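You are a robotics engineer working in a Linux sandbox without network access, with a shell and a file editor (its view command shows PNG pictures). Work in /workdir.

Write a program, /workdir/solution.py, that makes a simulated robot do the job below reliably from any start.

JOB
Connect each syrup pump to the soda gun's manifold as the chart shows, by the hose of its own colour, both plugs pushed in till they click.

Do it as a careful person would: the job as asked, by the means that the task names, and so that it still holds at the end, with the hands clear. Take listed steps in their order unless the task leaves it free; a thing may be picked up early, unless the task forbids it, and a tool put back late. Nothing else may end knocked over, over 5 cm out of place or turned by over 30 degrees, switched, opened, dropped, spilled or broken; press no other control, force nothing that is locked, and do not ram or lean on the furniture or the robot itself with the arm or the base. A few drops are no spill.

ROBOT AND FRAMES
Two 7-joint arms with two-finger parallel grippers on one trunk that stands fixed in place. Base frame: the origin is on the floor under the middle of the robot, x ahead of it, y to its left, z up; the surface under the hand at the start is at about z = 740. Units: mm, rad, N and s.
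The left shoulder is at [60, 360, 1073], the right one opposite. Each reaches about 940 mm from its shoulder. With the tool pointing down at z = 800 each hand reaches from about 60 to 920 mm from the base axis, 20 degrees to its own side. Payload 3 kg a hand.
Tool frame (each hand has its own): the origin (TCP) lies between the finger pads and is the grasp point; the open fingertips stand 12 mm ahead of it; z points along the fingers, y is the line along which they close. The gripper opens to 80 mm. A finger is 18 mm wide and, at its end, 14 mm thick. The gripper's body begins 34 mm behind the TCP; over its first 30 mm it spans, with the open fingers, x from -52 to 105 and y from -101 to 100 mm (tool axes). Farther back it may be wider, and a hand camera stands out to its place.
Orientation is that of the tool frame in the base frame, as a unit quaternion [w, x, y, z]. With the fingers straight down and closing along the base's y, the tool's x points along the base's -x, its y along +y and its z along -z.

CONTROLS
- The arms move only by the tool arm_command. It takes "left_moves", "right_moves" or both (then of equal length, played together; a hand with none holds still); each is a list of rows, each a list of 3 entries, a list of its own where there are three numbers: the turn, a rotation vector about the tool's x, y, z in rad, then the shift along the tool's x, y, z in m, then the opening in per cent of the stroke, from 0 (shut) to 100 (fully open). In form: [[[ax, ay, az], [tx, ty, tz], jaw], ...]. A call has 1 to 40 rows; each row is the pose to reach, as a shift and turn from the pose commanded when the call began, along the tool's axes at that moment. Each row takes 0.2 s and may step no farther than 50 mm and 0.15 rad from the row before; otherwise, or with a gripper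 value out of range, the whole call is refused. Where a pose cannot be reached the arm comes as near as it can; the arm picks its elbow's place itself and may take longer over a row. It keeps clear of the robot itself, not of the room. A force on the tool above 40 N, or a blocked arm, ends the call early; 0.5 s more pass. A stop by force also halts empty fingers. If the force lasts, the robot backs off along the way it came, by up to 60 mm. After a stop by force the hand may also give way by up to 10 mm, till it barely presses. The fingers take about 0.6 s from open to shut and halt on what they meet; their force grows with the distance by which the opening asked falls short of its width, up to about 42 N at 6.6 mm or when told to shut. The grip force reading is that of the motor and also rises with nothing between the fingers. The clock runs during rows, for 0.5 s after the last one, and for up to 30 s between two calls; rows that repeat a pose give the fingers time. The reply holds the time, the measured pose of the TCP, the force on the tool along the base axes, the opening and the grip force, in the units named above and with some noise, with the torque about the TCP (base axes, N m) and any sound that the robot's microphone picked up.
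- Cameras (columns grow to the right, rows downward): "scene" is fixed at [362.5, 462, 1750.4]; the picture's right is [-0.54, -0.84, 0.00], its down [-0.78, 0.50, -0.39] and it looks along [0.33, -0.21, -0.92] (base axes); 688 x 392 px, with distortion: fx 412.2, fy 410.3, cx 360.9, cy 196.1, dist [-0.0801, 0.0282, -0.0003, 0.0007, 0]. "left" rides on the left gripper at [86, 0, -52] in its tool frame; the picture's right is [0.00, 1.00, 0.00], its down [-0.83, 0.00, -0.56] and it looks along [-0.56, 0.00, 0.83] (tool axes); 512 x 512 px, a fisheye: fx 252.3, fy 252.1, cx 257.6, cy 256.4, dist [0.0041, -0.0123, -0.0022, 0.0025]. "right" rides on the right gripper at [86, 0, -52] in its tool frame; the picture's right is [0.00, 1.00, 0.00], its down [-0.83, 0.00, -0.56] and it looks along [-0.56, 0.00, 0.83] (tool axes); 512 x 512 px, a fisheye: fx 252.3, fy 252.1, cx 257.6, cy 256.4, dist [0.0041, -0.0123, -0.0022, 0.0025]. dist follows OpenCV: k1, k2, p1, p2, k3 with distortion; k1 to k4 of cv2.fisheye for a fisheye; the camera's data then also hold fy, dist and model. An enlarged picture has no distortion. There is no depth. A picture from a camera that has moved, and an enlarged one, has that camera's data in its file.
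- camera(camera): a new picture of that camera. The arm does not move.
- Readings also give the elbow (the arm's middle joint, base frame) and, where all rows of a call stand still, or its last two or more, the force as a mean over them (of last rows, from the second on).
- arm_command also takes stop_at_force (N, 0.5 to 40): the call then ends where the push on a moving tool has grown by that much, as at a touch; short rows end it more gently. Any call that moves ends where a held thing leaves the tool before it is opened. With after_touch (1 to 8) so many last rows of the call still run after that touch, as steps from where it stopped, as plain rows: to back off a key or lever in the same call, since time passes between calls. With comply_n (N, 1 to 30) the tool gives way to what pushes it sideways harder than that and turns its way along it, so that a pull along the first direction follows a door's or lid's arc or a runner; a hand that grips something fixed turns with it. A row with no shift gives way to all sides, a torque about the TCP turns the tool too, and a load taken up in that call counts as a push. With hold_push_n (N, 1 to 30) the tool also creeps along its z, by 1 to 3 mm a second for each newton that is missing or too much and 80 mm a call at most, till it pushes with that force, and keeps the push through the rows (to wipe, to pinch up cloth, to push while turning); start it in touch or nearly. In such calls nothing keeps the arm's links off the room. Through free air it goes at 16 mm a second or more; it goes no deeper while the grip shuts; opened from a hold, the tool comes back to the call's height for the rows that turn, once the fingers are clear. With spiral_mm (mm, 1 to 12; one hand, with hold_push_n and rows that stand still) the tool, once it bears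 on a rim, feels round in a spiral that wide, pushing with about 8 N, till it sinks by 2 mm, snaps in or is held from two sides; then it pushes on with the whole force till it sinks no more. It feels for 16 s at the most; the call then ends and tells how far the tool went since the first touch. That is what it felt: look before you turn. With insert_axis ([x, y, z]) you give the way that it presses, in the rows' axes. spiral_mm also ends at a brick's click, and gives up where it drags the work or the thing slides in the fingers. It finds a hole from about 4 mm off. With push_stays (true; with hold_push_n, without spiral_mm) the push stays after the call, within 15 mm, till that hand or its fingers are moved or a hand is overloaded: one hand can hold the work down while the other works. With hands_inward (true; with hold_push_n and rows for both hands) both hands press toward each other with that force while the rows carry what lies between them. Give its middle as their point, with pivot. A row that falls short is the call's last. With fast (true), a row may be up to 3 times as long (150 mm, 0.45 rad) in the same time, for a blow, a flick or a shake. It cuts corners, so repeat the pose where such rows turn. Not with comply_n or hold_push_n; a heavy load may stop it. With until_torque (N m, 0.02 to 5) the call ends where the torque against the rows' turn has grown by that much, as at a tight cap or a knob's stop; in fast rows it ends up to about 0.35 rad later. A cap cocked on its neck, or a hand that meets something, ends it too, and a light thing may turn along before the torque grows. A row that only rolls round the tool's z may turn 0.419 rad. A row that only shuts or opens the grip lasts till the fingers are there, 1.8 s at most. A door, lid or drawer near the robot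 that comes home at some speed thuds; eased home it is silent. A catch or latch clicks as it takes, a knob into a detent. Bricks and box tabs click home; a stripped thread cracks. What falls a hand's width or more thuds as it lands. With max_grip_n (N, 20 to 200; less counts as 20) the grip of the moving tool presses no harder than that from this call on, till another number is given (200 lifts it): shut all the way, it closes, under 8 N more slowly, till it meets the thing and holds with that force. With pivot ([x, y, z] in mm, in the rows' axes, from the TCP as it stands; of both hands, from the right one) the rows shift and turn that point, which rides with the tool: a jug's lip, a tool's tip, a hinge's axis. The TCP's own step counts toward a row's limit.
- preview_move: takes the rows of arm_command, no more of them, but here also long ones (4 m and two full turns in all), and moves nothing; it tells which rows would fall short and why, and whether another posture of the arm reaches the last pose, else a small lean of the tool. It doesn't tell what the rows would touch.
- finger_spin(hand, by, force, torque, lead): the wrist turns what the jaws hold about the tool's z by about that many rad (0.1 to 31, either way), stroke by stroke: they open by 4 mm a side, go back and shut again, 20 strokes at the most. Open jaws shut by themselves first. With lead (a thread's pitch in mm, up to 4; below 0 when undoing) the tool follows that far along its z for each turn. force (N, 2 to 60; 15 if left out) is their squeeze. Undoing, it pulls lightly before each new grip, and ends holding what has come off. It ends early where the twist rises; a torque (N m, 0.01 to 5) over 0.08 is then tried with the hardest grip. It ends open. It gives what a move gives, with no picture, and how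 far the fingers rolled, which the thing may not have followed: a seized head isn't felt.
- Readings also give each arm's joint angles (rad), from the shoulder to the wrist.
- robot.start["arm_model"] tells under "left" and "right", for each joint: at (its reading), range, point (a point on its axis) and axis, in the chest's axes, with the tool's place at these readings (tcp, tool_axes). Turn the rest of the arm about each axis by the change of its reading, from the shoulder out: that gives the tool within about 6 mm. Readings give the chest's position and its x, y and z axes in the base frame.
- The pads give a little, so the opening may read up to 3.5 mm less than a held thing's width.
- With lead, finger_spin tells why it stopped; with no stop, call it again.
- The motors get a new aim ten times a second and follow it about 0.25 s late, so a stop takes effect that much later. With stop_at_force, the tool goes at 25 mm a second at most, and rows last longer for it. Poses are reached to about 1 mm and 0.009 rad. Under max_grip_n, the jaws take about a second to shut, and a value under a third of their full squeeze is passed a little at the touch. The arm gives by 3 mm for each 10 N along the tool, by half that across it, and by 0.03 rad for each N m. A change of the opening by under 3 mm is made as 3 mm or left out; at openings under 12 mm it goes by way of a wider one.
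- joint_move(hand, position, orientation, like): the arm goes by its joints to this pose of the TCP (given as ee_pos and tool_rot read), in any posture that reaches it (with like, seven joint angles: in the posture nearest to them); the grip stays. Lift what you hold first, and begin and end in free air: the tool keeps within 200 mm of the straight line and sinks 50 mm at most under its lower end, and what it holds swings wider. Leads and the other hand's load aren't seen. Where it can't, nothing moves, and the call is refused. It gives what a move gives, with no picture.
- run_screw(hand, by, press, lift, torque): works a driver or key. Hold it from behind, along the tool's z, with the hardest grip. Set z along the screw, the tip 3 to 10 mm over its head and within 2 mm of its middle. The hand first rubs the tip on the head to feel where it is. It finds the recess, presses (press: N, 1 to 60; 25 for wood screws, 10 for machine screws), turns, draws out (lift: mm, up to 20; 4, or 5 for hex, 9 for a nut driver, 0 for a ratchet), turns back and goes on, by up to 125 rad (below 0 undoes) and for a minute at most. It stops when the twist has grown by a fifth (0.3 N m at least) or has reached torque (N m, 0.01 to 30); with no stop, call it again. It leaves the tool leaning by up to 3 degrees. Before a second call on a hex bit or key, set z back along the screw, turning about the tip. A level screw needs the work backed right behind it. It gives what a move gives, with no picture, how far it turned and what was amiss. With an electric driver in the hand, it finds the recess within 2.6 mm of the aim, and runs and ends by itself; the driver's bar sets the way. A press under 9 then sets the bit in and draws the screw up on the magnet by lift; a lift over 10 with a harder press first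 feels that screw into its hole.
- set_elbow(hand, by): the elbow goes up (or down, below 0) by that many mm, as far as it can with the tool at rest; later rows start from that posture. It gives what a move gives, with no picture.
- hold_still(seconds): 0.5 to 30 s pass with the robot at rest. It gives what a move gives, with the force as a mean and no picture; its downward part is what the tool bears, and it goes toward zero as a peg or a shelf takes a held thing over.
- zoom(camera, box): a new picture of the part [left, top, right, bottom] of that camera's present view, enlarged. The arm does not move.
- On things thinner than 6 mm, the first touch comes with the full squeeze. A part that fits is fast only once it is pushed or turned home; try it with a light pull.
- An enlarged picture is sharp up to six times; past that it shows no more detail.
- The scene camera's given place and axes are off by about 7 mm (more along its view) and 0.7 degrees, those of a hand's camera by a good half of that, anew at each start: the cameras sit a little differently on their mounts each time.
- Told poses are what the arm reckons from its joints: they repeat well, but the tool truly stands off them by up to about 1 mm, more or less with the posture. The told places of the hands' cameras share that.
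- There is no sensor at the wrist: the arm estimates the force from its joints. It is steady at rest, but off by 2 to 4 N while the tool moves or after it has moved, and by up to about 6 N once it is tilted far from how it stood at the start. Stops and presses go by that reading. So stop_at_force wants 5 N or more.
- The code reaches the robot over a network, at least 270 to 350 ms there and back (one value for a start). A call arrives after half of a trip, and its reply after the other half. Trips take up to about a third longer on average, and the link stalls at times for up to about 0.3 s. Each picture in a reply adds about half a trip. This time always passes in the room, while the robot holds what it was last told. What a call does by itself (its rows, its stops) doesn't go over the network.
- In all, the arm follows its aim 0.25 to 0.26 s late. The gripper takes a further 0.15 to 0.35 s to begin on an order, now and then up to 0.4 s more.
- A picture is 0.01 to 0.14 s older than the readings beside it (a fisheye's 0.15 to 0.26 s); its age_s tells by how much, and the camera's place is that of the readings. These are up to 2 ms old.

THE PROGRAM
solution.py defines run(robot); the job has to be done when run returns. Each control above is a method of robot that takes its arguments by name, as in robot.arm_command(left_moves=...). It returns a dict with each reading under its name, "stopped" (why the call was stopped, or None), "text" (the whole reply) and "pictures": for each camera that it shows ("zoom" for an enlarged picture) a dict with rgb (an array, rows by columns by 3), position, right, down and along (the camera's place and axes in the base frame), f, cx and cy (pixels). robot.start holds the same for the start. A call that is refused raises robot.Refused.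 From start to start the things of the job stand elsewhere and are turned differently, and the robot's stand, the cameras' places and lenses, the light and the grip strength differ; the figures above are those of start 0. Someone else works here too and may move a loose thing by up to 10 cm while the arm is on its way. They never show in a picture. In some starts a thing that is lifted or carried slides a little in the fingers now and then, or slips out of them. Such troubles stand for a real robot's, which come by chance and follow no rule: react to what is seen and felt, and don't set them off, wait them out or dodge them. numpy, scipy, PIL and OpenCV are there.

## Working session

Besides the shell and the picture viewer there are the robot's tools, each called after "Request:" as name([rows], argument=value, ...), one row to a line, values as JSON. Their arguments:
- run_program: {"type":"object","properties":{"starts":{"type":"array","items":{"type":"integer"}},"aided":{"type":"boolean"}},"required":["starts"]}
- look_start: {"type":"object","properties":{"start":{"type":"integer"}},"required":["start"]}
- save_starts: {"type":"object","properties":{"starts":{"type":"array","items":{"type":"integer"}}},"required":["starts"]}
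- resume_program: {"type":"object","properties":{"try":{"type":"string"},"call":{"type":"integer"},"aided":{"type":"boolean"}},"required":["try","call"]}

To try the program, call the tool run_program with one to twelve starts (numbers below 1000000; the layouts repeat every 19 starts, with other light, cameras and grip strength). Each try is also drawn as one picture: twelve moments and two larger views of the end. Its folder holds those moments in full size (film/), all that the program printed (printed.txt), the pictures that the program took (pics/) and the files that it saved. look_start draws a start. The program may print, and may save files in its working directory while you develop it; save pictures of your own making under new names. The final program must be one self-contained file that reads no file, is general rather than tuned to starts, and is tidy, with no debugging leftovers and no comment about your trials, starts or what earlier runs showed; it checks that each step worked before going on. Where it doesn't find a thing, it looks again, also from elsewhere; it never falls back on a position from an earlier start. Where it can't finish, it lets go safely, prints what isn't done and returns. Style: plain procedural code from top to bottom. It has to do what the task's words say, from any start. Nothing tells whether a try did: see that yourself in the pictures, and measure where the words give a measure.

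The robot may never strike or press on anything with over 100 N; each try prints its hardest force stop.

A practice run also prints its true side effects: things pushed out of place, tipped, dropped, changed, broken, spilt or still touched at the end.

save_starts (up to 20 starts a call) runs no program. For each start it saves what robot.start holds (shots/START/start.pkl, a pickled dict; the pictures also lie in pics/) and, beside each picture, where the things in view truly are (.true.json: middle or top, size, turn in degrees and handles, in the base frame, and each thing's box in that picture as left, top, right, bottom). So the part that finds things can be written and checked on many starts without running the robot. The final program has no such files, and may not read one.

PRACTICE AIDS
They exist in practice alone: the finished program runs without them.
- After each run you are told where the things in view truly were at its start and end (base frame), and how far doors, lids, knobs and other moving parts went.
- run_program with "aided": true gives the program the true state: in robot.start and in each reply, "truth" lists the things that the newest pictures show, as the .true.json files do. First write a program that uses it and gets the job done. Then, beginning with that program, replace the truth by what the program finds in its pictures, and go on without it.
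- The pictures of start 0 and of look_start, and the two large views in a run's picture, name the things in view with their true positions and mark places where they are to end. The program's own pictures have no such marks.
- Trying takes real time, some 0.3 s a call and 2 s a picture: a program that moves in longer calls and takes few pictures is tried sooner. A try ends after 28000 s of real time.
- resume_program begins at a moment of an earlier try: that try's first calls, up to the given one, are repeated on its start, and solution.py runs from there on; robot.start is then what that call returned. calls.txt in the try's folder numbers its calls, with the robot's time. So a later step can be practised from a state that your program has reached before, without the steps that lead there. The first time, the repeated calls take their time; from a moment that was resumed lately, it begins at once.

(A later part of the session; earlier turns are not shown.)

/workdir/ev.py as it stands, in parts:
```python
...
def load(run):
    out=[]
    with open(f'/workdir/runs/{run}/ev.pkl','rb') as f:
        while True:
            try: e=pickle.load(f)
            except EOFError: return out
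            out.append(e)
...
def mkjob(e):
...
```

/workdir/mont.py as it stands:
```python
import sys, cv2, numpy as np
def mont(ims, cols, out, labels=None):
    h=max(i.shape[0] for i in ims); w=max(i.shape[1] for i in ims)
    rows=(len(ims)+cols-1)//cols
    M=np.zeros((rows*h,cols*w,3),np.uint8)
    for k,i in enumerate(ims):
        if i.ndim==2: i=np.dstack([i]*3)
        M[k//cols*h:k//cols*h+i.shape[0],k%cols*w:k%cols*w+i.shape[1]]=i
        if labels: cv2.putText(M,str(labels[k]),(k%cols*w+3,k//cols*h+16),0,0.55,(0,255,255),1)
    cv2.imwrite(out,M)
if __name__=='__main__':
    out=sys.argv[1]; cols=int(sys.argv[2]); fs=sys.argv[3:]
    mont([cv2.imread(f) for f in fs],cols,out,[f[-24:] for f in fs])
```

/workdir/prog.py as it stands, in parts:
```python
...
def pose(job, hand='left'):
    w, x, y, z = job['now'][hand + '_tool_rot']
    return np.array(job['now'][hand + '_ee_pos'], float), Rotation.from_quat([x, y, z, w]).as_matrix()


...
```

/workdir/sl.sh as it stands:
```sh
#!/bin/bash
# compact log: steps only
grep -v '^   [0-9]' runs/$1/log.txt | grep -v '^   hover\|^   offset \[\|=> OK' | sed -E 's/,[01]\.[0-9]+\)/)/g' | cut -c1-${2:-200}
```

View /workdir/v/a.png

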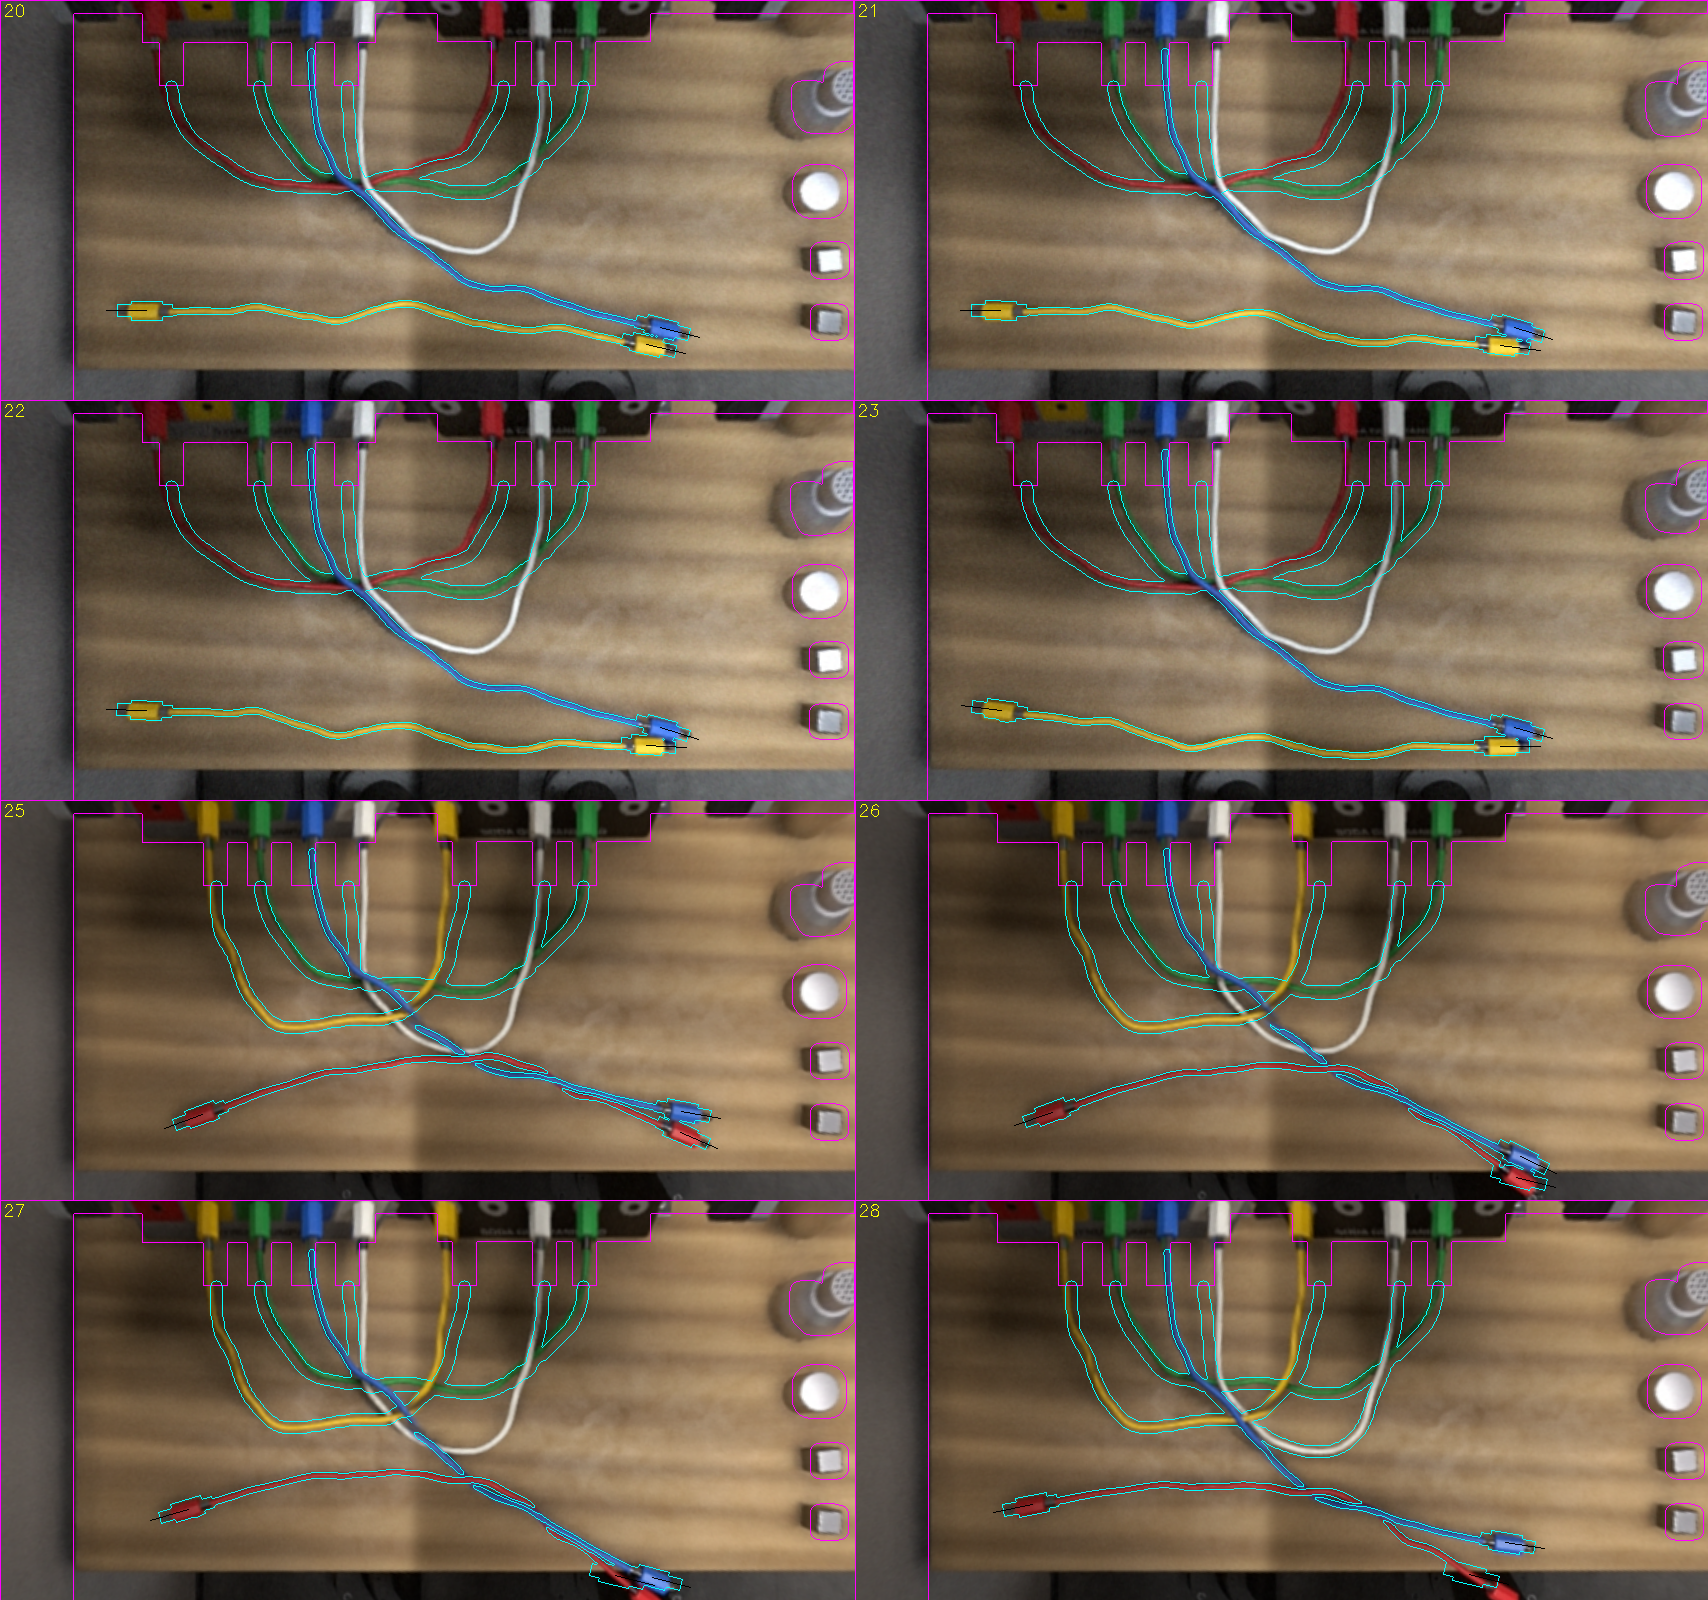

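```bash
cd /workdir; f() { sed -E "s/F \[[^]]*\]//; s/'hardest[^']*',?//; s/'stops so far[^']*',?//; s/the force on the tool changed.*//; s/,[01]\.[0-9]+\)/)/g" | cut -c1-200; }; grep -B2 'passed its limit' runs/011_*/log.txt | f; for s in 4 14; do grep -B9 FAILED runs/011_start$s/log.txt | f; done; ./sl.sh 011_start4 | grep STEP | cut -c1-75 | paste - - ; grep -h 'went since' runs/011_*/log.txt | f | cut -c1-150
```

```text
runs/011_start0/log.txt-  => OK
runs/011_start0/log.txt-   233 arm_c  t 494.2 [670.8, 422.3, 930.4]  o 23.6 elb 372 []
runs/011_start0/log.txt:   234 joint  t 497.0 [628.2, 524.4, 890.4]  o 23.6 elb 345 [ 'stopped (left hand): the force on the tool passed its limit at 78 N (the readings are from after the stop); the c
--
runs/011_start14/log.txt-   284 arm_c [12] t 634.0 [654.1, 375.5, 797.1]  o 16.0 elb 148 ["stopped in row 13 (left hand): 
runs/011_start14/log.txt-   285 arm_c [28] t 636.1 [654.2, 375.1, 797.4]  o 16.0 elb 147 ["stopped in row 6 (left hand): 
runs/011_start14/log.txt:   286 arm_c [36] t 639.0 [662.7, 375.5, 795.2]  o 15.6 elb 148 [ 'stopped in row 10 (left hand): the force on the tool passed its limit at 42 N (the readings are from after t
--
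runs/011_start9/log.txt-  => OK
runs/011_start9/log.txt-   124 arm_c  t 270.3 [346.4, 472.3, 930.8]  o 24.8 elb 325 [ ]
runs/011_start9/log.txt:   125 joint  t 273.7 [309.0, 560.2, 883.3]  o 24.8 elb 408 [  'stopped (left hand): the force on the tool passed its limit at 72 N (the readings are from after the stop); the 
STEP 32 connect w1(302,2,-102) []
   562 joint  t 1231.8 [377.8, 5.8, 930.1]  o 79.9 elb 304 
   563 arm_c  t 1233.5 [378.0, 5.5, 836.4]  o 24.6 elb 268 
   hover w1(303,2,-102) [-0.5, 0.1, 0.0]
   565 arm_c [12] t 1237.3 [377.5, 5.4, 775.2]  o 24.6 elb 252 
   566 arm_c [8] t 1240.0 [377.6, 5.5, 760.1]  o 24.6 elb 250 ["stopped in row 9 (left hand): 
   567 arm_c  t 1241.2 [377.7, 5.5, 760.1]  o 24.6 elb 250 
   568 arm_c  t 1242.5 [377.9, 5.6, 829.9]  o 24.6 elb 268 
   offset None
  => FAILED
   284 arm_c [12] t 634.0 [654.1, 375.5, 797.1]  o 16.0 elb 148 ["stopped in row 13 (left hand): 
   285 arm_c [28] t 636.1 [654.2, 375.1, 797.4]  o 16.0 elb 147 ["stopped in row 6 (left hand): 
   286 arm_c [36] t 639.0 [662.7, 375.5, 795.2]  o 15.6 elb 148 [ 'stopped in row 10 (left hand): the force on the tool passed its limit at 42 N (the readings are from after the stop); the commanded p
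   push False gap -2.6
   287 arm_c  t 641.1 [662.7, 375.5, 795.2]  o 23.6 elb 148 []
   288 arm_c [8] t 642.8 [656.1, 374.4, 797.7]  o 23.6 elb 147 []
   289 arm_c  t 644.5 [655.9, 374.5, 797.5]  o 0.0 elb 147 []
   290 arm_c  t 646.1 [655.9, 374.5, 797.5]  o 23.9 elb 147 []
   291 arm_c  t 648.0 [585.4, 374.8, 917.3]  o 23.9 elb 155 []
  => FAILED
STEP 1 shift y0(256,442,87) [[0.0, 0.0, 0.0, 6.5], 'y0(307,442,100)']	STEP 2 shift b0(240,558,92) [[20.0, 0.0, 0.0, 0.0], 'b0(284,558,103)']
STEP 3 shift b1(233,62,-90) [[0.0, 0.0, 0.0, 0.0], 'b1(250,62,-94)']	STEP 4 shift w0(144,542,84) [[20.0, 0.0, 0.0, 0.0], 'w0(244,542,110)']
STEP 5 shift w1(186,49,-93) [[0.0, 0.0, 0.0, 0.0], 'w1(210,29,-99)']	STEP 6 rake r0(77,459,104) [[628.2, 425.0, 756.3], [507.6, 425.0, 756.3]]
STEP 7 rake g1(56,56,-75) [[643.0, 111.0, 756.3], [516.4, 111.0, 756.3]]	STEP 8 shift r1(115,-12,-70) [[0.0, 0.0, 0.0, 0.0], 'r1(130,-12,-74)']
STEP 9 shift y1(283,-57,-93) [[0.0, 0.0, 0.0, 0.0], 'y1(307,-57,-100)']	STEP 10 shift b1(249,62,-94) [[0.0, 0.0, 0.0, 0.0], 'b1(284,62,-103)']
STEP 11 shift w1(209,29,-99) [[0.0, 0.0, 0.0, 0.0], 'w1(244,29,-108)']	STEP 12 shift r0(191,484,96) [[20.0, 0.0, 0.0, 3.4], 'r0(142,484,83)']
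STEP 13 shift r0(143,482,84) [[0.0, 0.0, 0.0, 6.5], 'r0(134,502,82)']	STEP 14 shift r0(134,502,83) [[0.0, 0.0, 7.0, 0.0], 'r0(130,522,82)']
STEP 15 connect r0(130,521,83) []	STEP 16 rake g1(171,97,-86) [[535.0, 157.0, 756.3], [493.0, 157.0, 756.3]]
STEP 17 rake g1(213,99,-97) [[494.4, 137.0, 756.3], [457.4, 137.0, 756.3]]	STEP 18 rake g1(247,107,-106) [[477.4, 157.0, 756.3], [435.4, 157.0, 756.3]
STEP 19 rake g1(263,111,-102) [[464.0, 193.0, 756.3], [431.0, 193.0, 756.3]	STEP 20 rake g1(265,111,-98) [[459.8, 155.0, 756.3], [411.8, 155.0, 756.3]]
STEP 21 rake g1(289,119,-107) [[438.6, 163.0, 756.3], [390.6, 163.0, 756.3]	STEP 22 shift r1(290,124,-108) [[0.0, 0.0, 0.0, 6.5], 'r1(268,124,-103)']
STEP 23 connect r1(268,123,-99) []	STEP 24 shift g0(139,574,90) [[20.0, 0.0, 0.0, 0.0], 'g0(164,574,96)']
STEP 25 shift g1(316,130,-136) [[0.0, 0.0, 0.0, 6.5], 'g1(264,130,-126)']	STEP 26 connect g1(263,132,-129) []
STEP 27 shift g0(141,517,88) [[0.0, -12.0, 0.0, 4.7], 'g0(164,517,94)']	STEP 28 connect g0(165,514,97) []
STEP 29 connect b0(277,562,95) []	STEP 30 shift b1(314,30,-99) [[20.0, 0.0, -7.0, 6.8], 'b1(252,30,-84)']
STEP 31 connect b1(252,32,-84) []	STEP 32 connect w1(302,2,-102) []
STEP 33 shift w1(302,2,-102) [[0.0, 0.0, 0.0, 6.5], 'w1(288,2,-99)']	STEP 34 connect w1(289,-1,-99) []
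STEP 35 connect w0(233,510,87) []	STEP 36 connect y0(303,441,82) []
STEP 37 connect y1(326,122,-109) []	
   223 arm_c [6] t 494.9 [756.5, 96.0, 797.3]  o 15.7 elb 174 ['the left tool went since the first touch: [5.0, 0.1, 0.7]', 'stopped in row 2 (left ha
   314 arm_c [6] t 708.6 [755.8, 376.6, 796.6]  o 15.7 elb 330 ['the left tool went since the first touch: [5.0, 0.1, 0.6]', 'stopped in row 2 (left h
   405 arm_c [6] t 923.1 [758.4, 216.2, 796.6]  o 15.7 elb 216 ['the left tool went since the first touch: [5.2, 0.2, 0.7]',  'stopped in row 2 (left 
   212 arm_c [6] t 466.5 [655.4, 94.2, 797.3]  o 15.6 elb 169 ['the left tool went since the first touch: [5.1, 0.0, 0.6]', 'stopped in row 2 (left ha
   462 arm_c [6] t 999.1 [658.4, 95.6, 798.0]  o 15.5 elb 151 ['the left tool went since the first touch: [5.6, -0.2, 0.4]', 'stopped in row 2 (left h
```

```bash
cd /workdir; cat > u5.py <<'E'
import sys; from ev import *; import prog as P, cv2
from mont import mont
ims=[];lab=[]
for spec in sys.argv[1:]:
    run,ns=spec.split(':'); E=load(run)
    for n in eval(ns+','):
        e=min(E,key=lambda e:abs(e['n']-n)); im=e['view']['rgb'][:,:,::-1]
        job=mkjob(e); at,ax=P.pose(job)
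        T=[t for t in e['truth'] or [] if t['name'].endswith('plug') and np.linalg.norm(np.array(t['centre'])-at)<25]
        print(run,e['n'],[(t['name'][:5],np.round(np.array(t['centre'])-at,1).tolist(),t['yaw']) for t in T])
        ims.append(cv2.resize(im[220:440,150:370],None,fx=2,fy=2,interpolation=cv2.INTER_CUBIC)); lab.append(run[4:]+' '+str(e['n']))
mont(ims,4,'v/a.png',lab)
E
grep -n 'STEP\|push' runs/011_start14/log.txt | sed -n 14,22p | cut -c1-100; python3 u5.py 011_start14:283,260,240 011_start10:366,373,340,290,310
```

```text
239:STEP 11 shift r1(211,105,-81,0.89) [[0.0, 0.0, 0.0, 6.5], 'r1(164,120,-68,0.89)']
259:STEP 12 connect r1(167,125,-73,0.86) []
270:   push True gap -0.1
279:STEP 13 connect b0(285,431,111,0.91) []
291:   push False gap -2.6
303:STEP 14 rake b0(61,445,52,0.84) [[584.6, 370.0, 756.4], [489.8, 370.0, 756.4]]
316:STEP 15 rake b0(124,462,83,0.63) [[568.8, 422.0, 756.4], [527.1, 422.0, 756.4]]
329:STEP 16 shift b0(149,470,107,0.92) [[0.0, 0.0, 7.0, 0.0], 'b0(168,470,111,0.92)']
349:STEP 17 connect b0(168,473,110,0.87) []
011_start14 283 [('blue ', [-0.3, 2.0, -1.8], -89.0)]
011_start14 260 []
011_start14 239 []
011_start10 366 [('white', [3.9, 0.7, -7.1], -91.0)]
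011_start10 373 [('white', [10.5, 0.7, -9.6], -89.0)]
011_start10 339 []
011_start10 288 []
011_start10 311 [('red h', [6.5, -0.2, -7.5], -90.0)]
```

View /workdir/v/a.png

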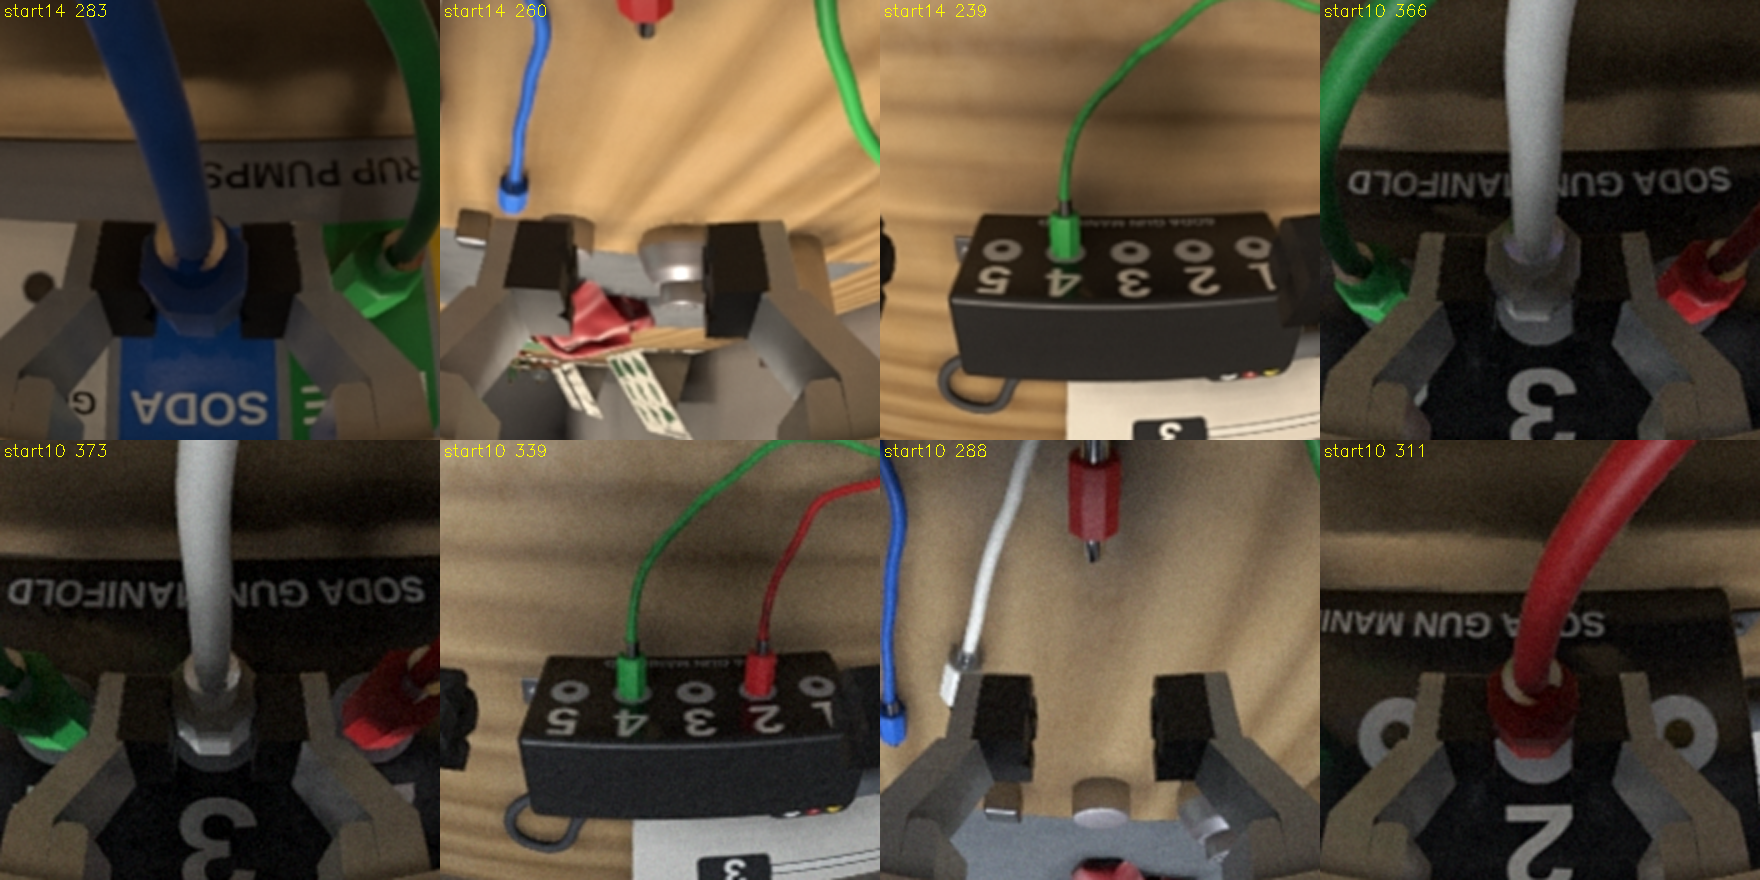

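```bash
cd /workdir && wc -l src/*.py && cat build.sh && cat src/a_head.py
```

```text
  261 src/a_head.py
  199 src/b_sockets.py
  227 src/c_table.py
  208 src/d_plan.py
  228 src/e_act.py
   63 src/z_dev.py
 1186 total
#!/bin/bash
cd /workdir
python3 - "$1" <<'P'
import sys
parts=[open(f'src/{n}.py').read().strip('\n') for n in ('a_head','b_sockets','c_table','d_plan','e_act')]
s='\n\n\n'.join(parts)+'\n'
open('prog.py','w').write(s)
open('solution.py','w').write(s if sys.argv[1]=='final' else s+open('src/z_dev.py').read())
P
python3 -m pyflakes prog.py 2>/dev/null; python3 -c "import prog"; wc -l prog.py
"""Connect five syrup pumps to the soda gun's manifold as the chart shows.

The left hand does the work. It finds the sockets, calibrates its camera on them and reads the
chart. Then it repeats: look at the counter, choose one step, do it. A step plugs in one plug,
or first makes room for the hand by moving a plug or raking a hose away from the boxes.
Lengths are in mm, angles in degrees, positions in the base frame.
"""
from itertools import islice, product

import cv2
import numpy as np
from scipy import ndimage, sparse
from scipy.optimize import least_squares, linear_sum_assignment
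from scipy.sparse.csgraph import dijkstra
from scipy.spatial.transform import Rotation

COLOURS = ('red', 'yellow', 'green', 'blue', 'white')
ROUGH_TABLE = 740.0
UP = np.array([0.0, 0.0, 1.0])
AHEAD = np.array([1.0, 0.0, 0.0])

PLUG_RADIUS = 8.5      # half the width of a plug's eight-sided body
PLUG_HALF = 14.5       # half the length of that body
STEM = 14.0            # the metal stem that goes into a socket
HOSE_HEIGHT = 7.0
HOSE_SPAN = 506.0      # from plug to plug along a hose
BENT_SPAN = 390.0      # how far sideways the free plug lies once the other is plugged in

PITCH = 20.0           # the fingers lean towards the stem, so that the hand clears the boxes
GRIP_BACK = 3.5        # the TCP lies this far behind the middle of a gripped plug ...
GRIP_ABOVE = 6.9       # ... and this far above its axis
GRIP_OPENING = 25.0
FULL_GRIP = 1.0        # a grip raised by no more than this holds a plug well enough to push it in
LIGHT_GRIP = 7.5       # a grip raised by no more than this holds it well enough to move it
WIDE = 80.0
CAMERA_PLACE = np.array([86.0, 0.0, -52.0])
CAMERA_AIM = np.array([-0.66, 0.0, 0.75])

FIRST_LANE = 130.0     # distance from the boxes that the hand needs for the first hose
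LATER_LANE = 164.0     # the same once plugs stand out of the boxes
LANE_WIDTH = 40.0
MOST_STEPS = 70


# ---------------------------------------------------------------- geometry

def heading(yaw):
    return np.array([np.cos(np.radians(yaw)), np.sin(np.radians(yaw)), 0.0])


def orientation(yaw, pitch, roll=0.0):
    """Fingers down, leaning by pitch towards the heading; roll turns about that heading."""
    turn = Rotation.from_euler('ZXY', [yaw, roll, -pitch], degrees=True)
    return turn.as_matrix() @ np.diag([-1.0, 1.0, -1.0])


def turn_vector(matrix):
    return Rotation.from_matrix(matrix).as_rotvec()


def ramp(value, start, end):
    return np.clip((value - start) / (end - start), 0, 1)


def peak(values):
    """Row and column of the largest value, to a fraction of a cell."""
    inner = values[1:-1, 1:-1]
    i, j = np.add(np.unravel_index(inner.argmax(), inner.shape), 1)

    def vertex(before, at, after):
        return np.clip((before - after) / min(2 * (before - 2 * at + after), -1e-9), -1, 1)
    return i + vertex(*values[i - 1:i + 2, j]), j + vertex(*values[i, j - 1:j + 2])


# ---------------------------------------------------------------- the arm

def call(job, control, **arguments):
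    reply = getattr(job['robot'], control)(**arguments)
    job['now'] = reply
    if heard(job, 'pop'):
        job['doubtful'] |= job['plugged']
    return reply


def heard(job, sound):
    lines = job['now'].get('text', '').split('\n')
    return any(line.startswith('heard') and sound in line for line in lines)


def pose(job, hand='left'):
    w, x, y, z = job['now'][hand + '_tool_rot']
    return np.array(job['now'][hand + '_ee_pos'], float), Rotation.from_quat([x, y, z, w]).as_matrix()


def holding(job):
    return 13.0 < job['now']['left_opening'] < 19.5


def move(job, stations, opening, step=40.0, rest=0, hand='left', **guards):
    """Go in straight lines through (position, orientation) stations; True if the last is reached."""
    origin, frame = pose(job, hand)
    rows, (at, axes) = [], (origin, frame)
    for number, (to, to_axes) in enumerate(stations):
        turn = turn_vector(axes.T @ to_axes)
        count = max(1, int(np.ceil(max(np.linalg.norm(to - at) / step, np.linalg.norm(turn) / 0.13))))
        if rows and len(rows) + count + rest > 40:
            return (move(job, stations[:number], opening, step, 0, hand, **guards)
                    and move(job, stations[number:], opening, step, rest, hand, **guards))
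        for part in np.arange(1, count + 1) / count:
            between = axes @ Rotation.from_rotvec(turn * part).as_matrix()
            shift = frame.T @ (at + (to - at) * part - origin) / 1000
            rows.append([turn_vector(frame.T @ between).tolist(), shift.tolist(), opening / WIDE * 100])
        at, axes = to, to_axes
    reply = call(job, 'arm_command', **{hand + '_moves': rows + [rows[-1]] * rest}, **guards)
    return not reply['stopped'] and np.linalg.norm(pose(job, hand)[0] - at) < 8


def nudge(job, shift, opening, step=40.0, rest=0, **guards):
    at, axes = pose(job)
    return move(job, [(at + shift, axes)], opening, step, rest, **guards)


def set_fingers(job, opening):
    nudge(job, np.zeros(3), opening, rest=1)


def arm_chain(job, angles):
    """TCP, tool axes, and each joint's place and axis at these joint angles."""
    model = job['arm']
    axes, origin, places, spindles = np.eye(3), job['chest'], [], []
    for point, axis, change in zip(np.array(model['point']), np.array(model['axis']), angles - model['at']):
        places.append(axes @ point + origin)
        spindles.append(axes @ axis)
        turn = cv2.Rodrigues(axis / np.linalg.norm(axis) * change)[0]
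        origin, axes = origin + axes @ (point - turn @ point), axes @ turn
    return axes @ model['tcp'] + origin, axes @ np.transpose(model['tool_axes']), np.array(places), np.array(spindles)


def pose_error(chain, at, axes):
    return np.r_[at - chain[0], 300 * cv2.Rodrigues(axes @ chain[1].T)[0].ravel()]


def follow(job, angles, stations):
    """The joint angles that the arm passes on straight lines through these stations."""
    passed = [angles]
    for to, to_axes in stations:
        at, axes = arm_chain(job, angles)[:2]
        turn = turn_vector(axes.T @ to_axes)
        count = 1 + int(max(np.linalg.norm(to - at) / 40, np.linalg.norm(turn) / 0.12))
        for part in np.repeat(np.arange(1, count + 1) / count, 2):
            chain = arm_chain(job, angles)
            error = pose_error(chain, at + (to - at) * part, axes @ cv2.Rodrigues(turn * part)[0])
            rates = np.c_[np.cross(chain[3], chain[0] - chain[2]), 300 * chain[3]].T
            angles = angles + rates.T @ np.linalg.solve(rates @ rates.T + 100 * np.eye(6), error)
            passed.append(angles)
    return np.array(passed)


def best_posture(job, at, axes, stations):
    """A posture from which the coming stations keep the joints in range and the elbow off the wall."""
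    low, high = np.transpose(job['arm']['range'])
    easy = np.array([0.0, 0.4, 0.0, 2.1, 0.0, 0.7, 0.0])
    choices = []
    for elbow in (170, 210, 250, 290, 330):
        def misfit(angles):
            chain = arm_chain(job, angles)
            return np.r_[pose_error(chain, at, axes), 0.3 * (angles - easy), 0.05 * (chain[2][3, 1] - elbow)]
        angles = least_squares(misfit, easy, bounds=(low + 0.1, high - 0.1), max_nfev=40).x
        passed = follow(job, angles, stations)
        spare = np.minimum(passed - low, high - passed).min()
        elbows = np.array([arm_chain(job, a)[2][3, 1] for a in passed[::2]])
        cost = (max(0, elbows.max() - job['wall'] + 175) / 15 + max(0, 130 - elbows.min()) / 60
                + 8 * max(0, 0.3 - spare) + 0.05 * np.abs(np.diff(passed, axis=0)).sum())
        choices.append((cost, elbow, angles))
    return min(choices)[2]


def travel(job, stations):
    """Go by the joints to a free place high over the first station, in a posture fit for all of them."""
    def high_over(at):
        return np.array([min(at[0], job['face'] - 110), min(at[1], job['wall'] - 190), max(at[2], job['table'] + 190)])
    at, axes = pose(job)
    if np.linalg.norm(high_over(at) - at) > 15:
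        move(job, [(at + max(0, job['table'] + 140 - at[2]) * UP, axes), (high_over(at), axes)], job['now']['left_opening'] * 0.99)
    at, axes = high_over(stations[0][0]), stations[0][1]
    x, y, z, w = Rotation.from_matrix(axes).as_quat().tolist()
    like = best_posture(job, at, axes, stations).tolist()
    try:
        call(job, 'joint_move', hand='left', position=at.tolist(), orientation=[w, x, y, z], like=like)
    except job['robot'].Refused:
        move(job, [(at, axes)], WIDE)


# ---------------------------------------------------------------- the hand's camera

def take_view(job):
    picture = job['robot'].camera(camera='left')['pictures']['left']
    return dict(rgb=np.asarray(picture['rgb'], np.float32), at=np.array(picture['position'], float),
                axes=np.array([picture['right'], picture['down'], picture['along']], float),
                lens=(picture['f'], picture['fy'], picture['cx'], picture['cy']), dist=np.array(picture['dist']))


def remounted(view, mount):
    """The view with the error of the camera's mount (a shift and a turn) taken out."""
    return dict(view, at=view['at'] + mount[:3] @ view['axes'],
                axes=Rotation.from_rotvec(mount[3:]).as_matrix() @ view['axes'])


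def view_from(job, station, opening=WIDE):
    move(job, [station], opening, rest=1)
    return remounted(take_view(job), job['mount'])


def project(view, points):
    local = (points - view['at']) @ view['axes'].T
    radius = np.maximum(np.hypot(local[..., 0], local[..., 1]), 1e-9)
    angle = np.minimum(np.arctan2(radius, local[..., 2]), 1.3)
    scale = angle * np.polyval(np.r_[view['dist'][::-1], 1], angle ** 2) / radius
    return local[..., :2] * scale[..., None] * view['lens'][:2] + view['lens'][2:]


def sample(view, points):
    """The picture's colours at a grid of points in the room."""
    pixels = project(view, points).astype(np.float32)
    return cv2.remap(view['rgb'], pixels[..., 0], pixels[..., 1], cv2.INTER_LINEAR)


def upright_grid(x, ys, zs):
    y, z = np.meshgrid(ys, zs)
    return np.stack([np.full(y.shape, x), y, z], -1)


def level_grid(xs, ys, z):
    x, y = np.meshgrid(xs, ys, indexing='ij')
    return np.stack([x, y, np.full(x.shape, z)], -1)


def tint(image):
    """Redness and blueness, whatever the brightness."""
    logs = np.log(image + 3)
    return logs[..., [0, 2]] - logs[..., 1:2]


def paint(image, wood, cell_size=1.0):
    """How much each point looks like each hose colour, and like anything grey, against the wood."""
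    image = cv2.GaussianBlur(image, (0, 0), 0.8 / cell_size)
    red, blue = np.moveaxis(tint(image) - wood, -1, 0)
    shares = dict(red=ramp(red, 0.15, 0.5),
                  yellow=ramp(-blue, 0.22, 0.5) * ramp(red, -0.4, -0.2) * ramp(red, 0.35, 0.2),
                  green=ramp(-red, 0.25, 0.65) * ramp(blue, 0.2, 0.05),
                  blue=ramp(blue, 0.35, 0.6) * ramp(-red, 0.15, 0.3))
    grey = ramp(blue, 0.08, 0.2) * ramp(-red, 0.03, 0.11)
    around = cv2.medianBlur(np.clip(image[..., 1], 0, 255).astype(np.uint8), int(45 / cell_size) | 1)
    lighter = np.log((image[..., 1] + 3) / (around + 3.0))
    near_blue = ndimage.maximum_filter(shares['blue'], int(5 / cell_size) | 1)
    shares['yellow'] *= ramp(lighter, -0.25, 0.0)
    shares['white'] = grey * ramp(lighter, -0.1, 0.2) * (1 - near_blue)
    shares['grey'] = grey * (1 - shares['blue'])
    return {name: share.astype(np.float32) for name, share in shares.items()}
```

```bash
cd /workdir && cat src/b_sockets.py
```

```text
# ---------------------------------------------------------------- the sockets
# A row of five sockets is (x, y, z of the middle one, spacing). Row 0 is the one on the left.

def row_points(row):
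    x, y, z, spacing = row
    return np.array([[x, y + k * spacing, z] for k in (2, 1, 0, -1, -2)])


def hole_contrast(image, cell_size):
    """How much darker a socket-sized disc is than the darkest quarter, and the whole, of its rim."""
    light = np.log(image.max(-1) + 12)
    reach = int(np.ceil(10 / cell_size))
    a, b = np.mgrid[-reach:reach + 1, -reach:reach + 1] * cell_size
    radius = np.hypot(a, b)

    def mean(weights):
        return cv2.filter2D(light, -1, (weights / weights.sum()).astype(np.float32))

    def within(limit):
        return np.clip((limit - radius) / cell_size + 0.5, 0, 1)
    rim = within(9.5) - within(5.5)
    quarters = [mean(rim * side) for side in (a >= abs(b), -a >= abs(b), b >= abs(a), -b >= abs(a))]
    disc = mean(within(4.0))
    return np.min(quarters, 0) - disc, np.mean(quarters, 0) - disc


def rough_rows(views):
    """Sweep an upright plane over the counter for two rows of five dark holes."""
    ys, zs = np.arange(-200, 760, 2.0), ROUGH_TABLE + np.arange(40, 61, 2.0)
    found = np.zeros((len(ys), 5))
    for x in np.arange(540, 920, 5.0):
        contrasts = [hole_contrast(sample(view, upright_grid(x, ys, zs)), 2.0)[0] for view in views]
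        holes = np.mean([np.clip(ndimage.maximum_filter(c, 3), 0, 0.5) for c in contrasts], 0)
        for spacing in range(36, 50, 2):
            five = np.array([np.roll(holes, k * spacing // 2, 1) for k in range(-2, 3)])
            score = cv2.GaussianBlur(five.mean(0) + five.min(0), (0, 0), 1) / 2
            rows = np.c_[score.max(0), np.full(len(ys), x), ys, zs[score.argmax(0)], np.full(len(ys), spacing)]
            found = np.where(rows[:, :1] > found[:, :1], rows, found)
    first = found[found[:, 0].argmax()]
    rest = found[(abs(ys - first[2]) > 200) & (abs(found[:, 1] - first[1]) < 45)]
    if not len(rest) or rest[:, 0].max() < 0.08:
        return None
    return np.array(sorted([first[1:], rest[rest[:, 0].argmax(), 1:]], key=lambda row: -row[1]))


def spot_holes(view, row, reach):
    """(number, pixel) of the row's holes that show clearly within reach of where they should be."""
    offsets = np.arange(-reach - 10, reach + 10.1, 0.5)
    points = row_points(row)
    contrasts = [hole_contrast(sample(view, upright_grid(x, y + offsets, z + offsets)), 0.5) for x, y, z in points]
    together = sum(np.clip(least, 0, 0.6) for least, _ in contrasts)[20:-20, 20:-20]
    top, left = np.add(np.unravel_index(together.argmax(), together.shape), 14)
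    spots = []
    for number, (point, (least, mean)) in enumerate(zip(points, contrasts)):
        i, j = np.add(peak(mean[top:top + 13, left:left + 13]), (top, left))
        hole = point + [0, offsets[0] + j / 2, offsets[0] + i / 2]
        pixel, ray, index = project(view, hole), hole - view['at'], (round(i), round(j))
        if (least[index] > max(0.15, 0.6 * mean[index]) and ray[0] > 0.5 * np.linalg.norm(ray)
                and np.linalg.norm(pixel - view['lens'][2:]) < 235):
            spots.append((number, pixel))
    return spots if len(spots) >= 3 else []


def adjust(sightings, rows, mount):
    """The rows and the camera's mount that best explain all sightings, and the misfits in mm."""
    guess = np.r_[mount, rows.ravel()]

    def misfit(values):
        parts = [values[:3] / 8, values[3:6] / 0.015, (values[6:] - guess[6:]) / 30]
        for view, side, spots in sightings:
            if spots:
                points = row_points(values[6:].reshape(2, 4)[side])[[number for number, _ in spots]]
                error = project(remounted(view, values[:6]), points) - [pixel for _, pixel in spots]
                parts.append((error * np.linalg.norm(points - view['at'], axis=1)[:, None] / view['lens'][0]).ravel())
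        return np.concatenate(parts)
    fit = least_squares(misfit, guess, loss='soft_l1', x_scale=[1] * 3 + [0.005] * 3 + [1] * 8)
    return fit.x[6:].reshape(2, 4), fit.x[:6], fit.fun[14:]


def calibrate(job, rows, views):
    """Look at both rows from several sides and distances; True if that fixes them and the camera's mount."""
    looks = (((235, 0, 27, 0), (300, 35, 15, 0), (235, 0, -3, 0), (235, 10, 22, 25)),
             ((235, 0, 27, 0), (300, -35, 15, 0), (235, 0, 22, -25), (260, 35, 22, 15)))
    mount, sightings = np.zeros(6), []
    job['face_views'] = [[], []]
    for side in (0, 1):
        for number in range(len(looks[side])):
            stations = [(rows[side, :3] - orientation(*angles) @ (distance * CAMERA_AIM + CAMERA_PLACE), orientation(*angles))
                        for distance, *angles in looks[side]]
            if number == 0:
                travel(job, stations)
            move(job, [stations[number]], WIDE, rest=1)
            view = take_view(job)
            job['face_views'][side].append(view)
            sightings.append((view, side, spot_holes(remounted(view, mount), rows[side], 17)))
            rows, mount, _ = adjust(sightings, rows, mount)
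    for reach in (9, 4):
        sightings = [(view, side, spot_holes(remounted(view, mount), rows[side], reach))
                     for view in views + sum(job['face_views'], []) for side in (0, 1)]
        rows, mount, misfits = adjust(sightings, rows, mount)
    job['rows'], job['mount'] = rows, mount
    whole = [sum(len(spots) == 5 for _, s, spots in sightings if s == side) for side in (0, 1)]
    return min(whole) >= 3 and misfits.std() < 0.6


def find_sockets(job):
    for x, y, z in ((450, 320, 960), (400, 260, 1020), (500, 380, 990)):
        stations = [(np.array([x, y - shift, z], float), orientation(0, 14)) for shift in (0, 190)]
        travel(job, stations)
        job['mount'] = np.zeros(6)
        views = [view_from(job, station) for station in stations]
        rows = rough_rows(views)
        if rows is not None:
            job['face'], job['wall'] = rows[:, 0].min(), row_points(rows[0])[0, 1] + 100
            if calibrate(job, rows, views):
                job['face'] = job['rows'][:, 0].mean()
                return
    raise RuntimeError('the sockets were not found')


# ---------------------------------------------------------------- labels and chart

def match_colours(shares):
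    """For five patches and their shares of paint: which patch has which colour; None if unclear."""
    table = np.array([[patch[colour].mean() for colour in COLOURS[:4]] for patch in shares])
    table = np.c_[table, 0.3 - table.max(1)]
    colours, patches = linear_sum_assignment(-table.T)
    return dict(zip(COLOURS, patches)) if table[patches, colours].min() > 0.12 else None


def glyph(light):
    """A light figure on a dark ground, brought to a standard place and size."""
    low, high = np.percentile(light, (35, 98))
    ink = ramp(light, low + 0.3 * (high - low), high + 1e-3)
    parts, count = ndimage.label(ink > 0.15)
    if count == 0:
        return np.zeros(625)
    ink = ink * (parts == 1 + ndimage.sum(ink, parts, range(1, count + 1)).argmax())
    places = np.indices(ink.shape).reshape(2, -1)
    middle = np.average(places, 1, ink.ravel())
    spread = np.sqrt(np.average((places - middle[:, None]) ** 2, 1, ink.ravel()))
    grid = np.mgrid[-2.4:2.4:25j, -2.4:2.4:25j].reshape(2, -1) * spread[:, None] + middle[:, None]
    figure = ndimage.gaussian_filter(ndimage.map_coordinates(ink, grid, order=1).reshape(25, 25), 1.0).ravel()
    return (figure - figure.mean()) / (np.linalg.norm(figure - figure.mean()) + 1e-9)


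def face_patches(job, side, ys, zs):
    """A patch of the box's face at each socket; the median over the views takes the fingers out."""
    views = [remounted(view, job['mount']) for view in job['face_views'][side]]
    return [np.median([sample(view, upright_grid(x, y + ys, z + zs)) for view in views], 0).astype(np.float32)
            for x, y, z in row_points(job['rows'][side])]


def chart_entries(job, view):
    """For each colour the figure at the end of its line on the chart; None if the chart is unclear."""
    up, across = np.meshgrid(np.arange(380, -60, -1.0), job['rows'][:, 1].mean() + np.arange(420, -320, -1.0), indexing='ij')
    image = sample(view, np.stack([job['face'] + 130 + 0.56 * up, across, job['table'] + 40 + 0.83 * up], -1))
    light = image.max(-1)
    paper = ndimage.minimum_filter(ndimage.maximum_filter(image.min(-1), (45, 75)), (45, 75))
    dark = ndimage.binary_fill_holes(ndimage.binary_opening(light < 0.6 * paper, np.ones((2, 2))))
    dark = ndimage.binary_opening(ndimage.binary_closing(dark, np.ones((1, 25))), np.ones((15, 30)))
    plates = [(rows, columns) for rows, columns in ndimage.find_objects(ndimage.label(dark)[0])
              if 18 < rows.stop - rows.start < 45 and 38 < columns.stop - columns.start < 85]
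    for _, columns in plates:
        column = [plate for plate in plates if abs(plate[1].start - columns.start) < 18]
        if len(column) == 5 and columns.start > 200:
            shares = paint(image, job['wood'])
            lines = [{c: shares[c][rows, max(0, cols.start - 270):cols.start] for c in COLOURS} for rows, cols in column]
            order = match_colours(lines)
            return order and {c: glyph(light[column[order[c]]][2:-2, 8:-8]) for c in COLOURS}
    return None


def read_chart(job):
    """Set job['sockets']: for each colour its socket in the left row and in the right one."""
    near = np.arange(-15, 15.1)
    labels = [match_colours([paint(patch, job['wood']) for patch in face_patches(job, side, near, near)]) for side in (0, 1)]
    if bool(labels[0]) == bool(labels[1]):
        raise RuntimeError('the pumps could not be told from the manifold')
    pump = 0 if labels[0] else 1
    patches = face_patches(job, 1 - pump, np.arange(17, -17, -0.5), np.arange(46, 15, -0.5))
    numbers = np.array([glyph(patch.max(-1)) for patch in patches])
    for back, left, height, pitch in ((130, 20, 320, 34), (110, -30, 340, 30), (170, 70, 300, 38), (90, 20, 280, 36)):
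        at = np.array([job['face'] - back, job['rows'][:, 1].mean() + left, job['table'] + height])
        travel(job, [(at, orientation(0, pitch))])
        entries = chart_entries(job, view_from(job, (at, orientation(0, pitch))))
        if entries:
            likeness = np.array([entries[colour] for colour in COLOURS]) @ numbers.T
            lines, inlets = linear_sum_assignment(-likeness)
            if likeness[lines, inlets].min() > 0.6 and (likeness.argmax(1) == inlets).sum() >= 4:
                job['sockets'] = {}
                for colour, inlet in zip(COLOURS, inlets):
                    job['sockets'][colour, pump] = row_points(job['rows'][pump])[labels[pump][colour]]
                    job['sockets'][colour, 1 - pump] = row_points(job['rows'][1 - pump])[inlet]
                job['names'] = {pump: 'pump', 1 - pump: 'manifold'}
                return
    raise RuntimeError('the chart could not be read')
```

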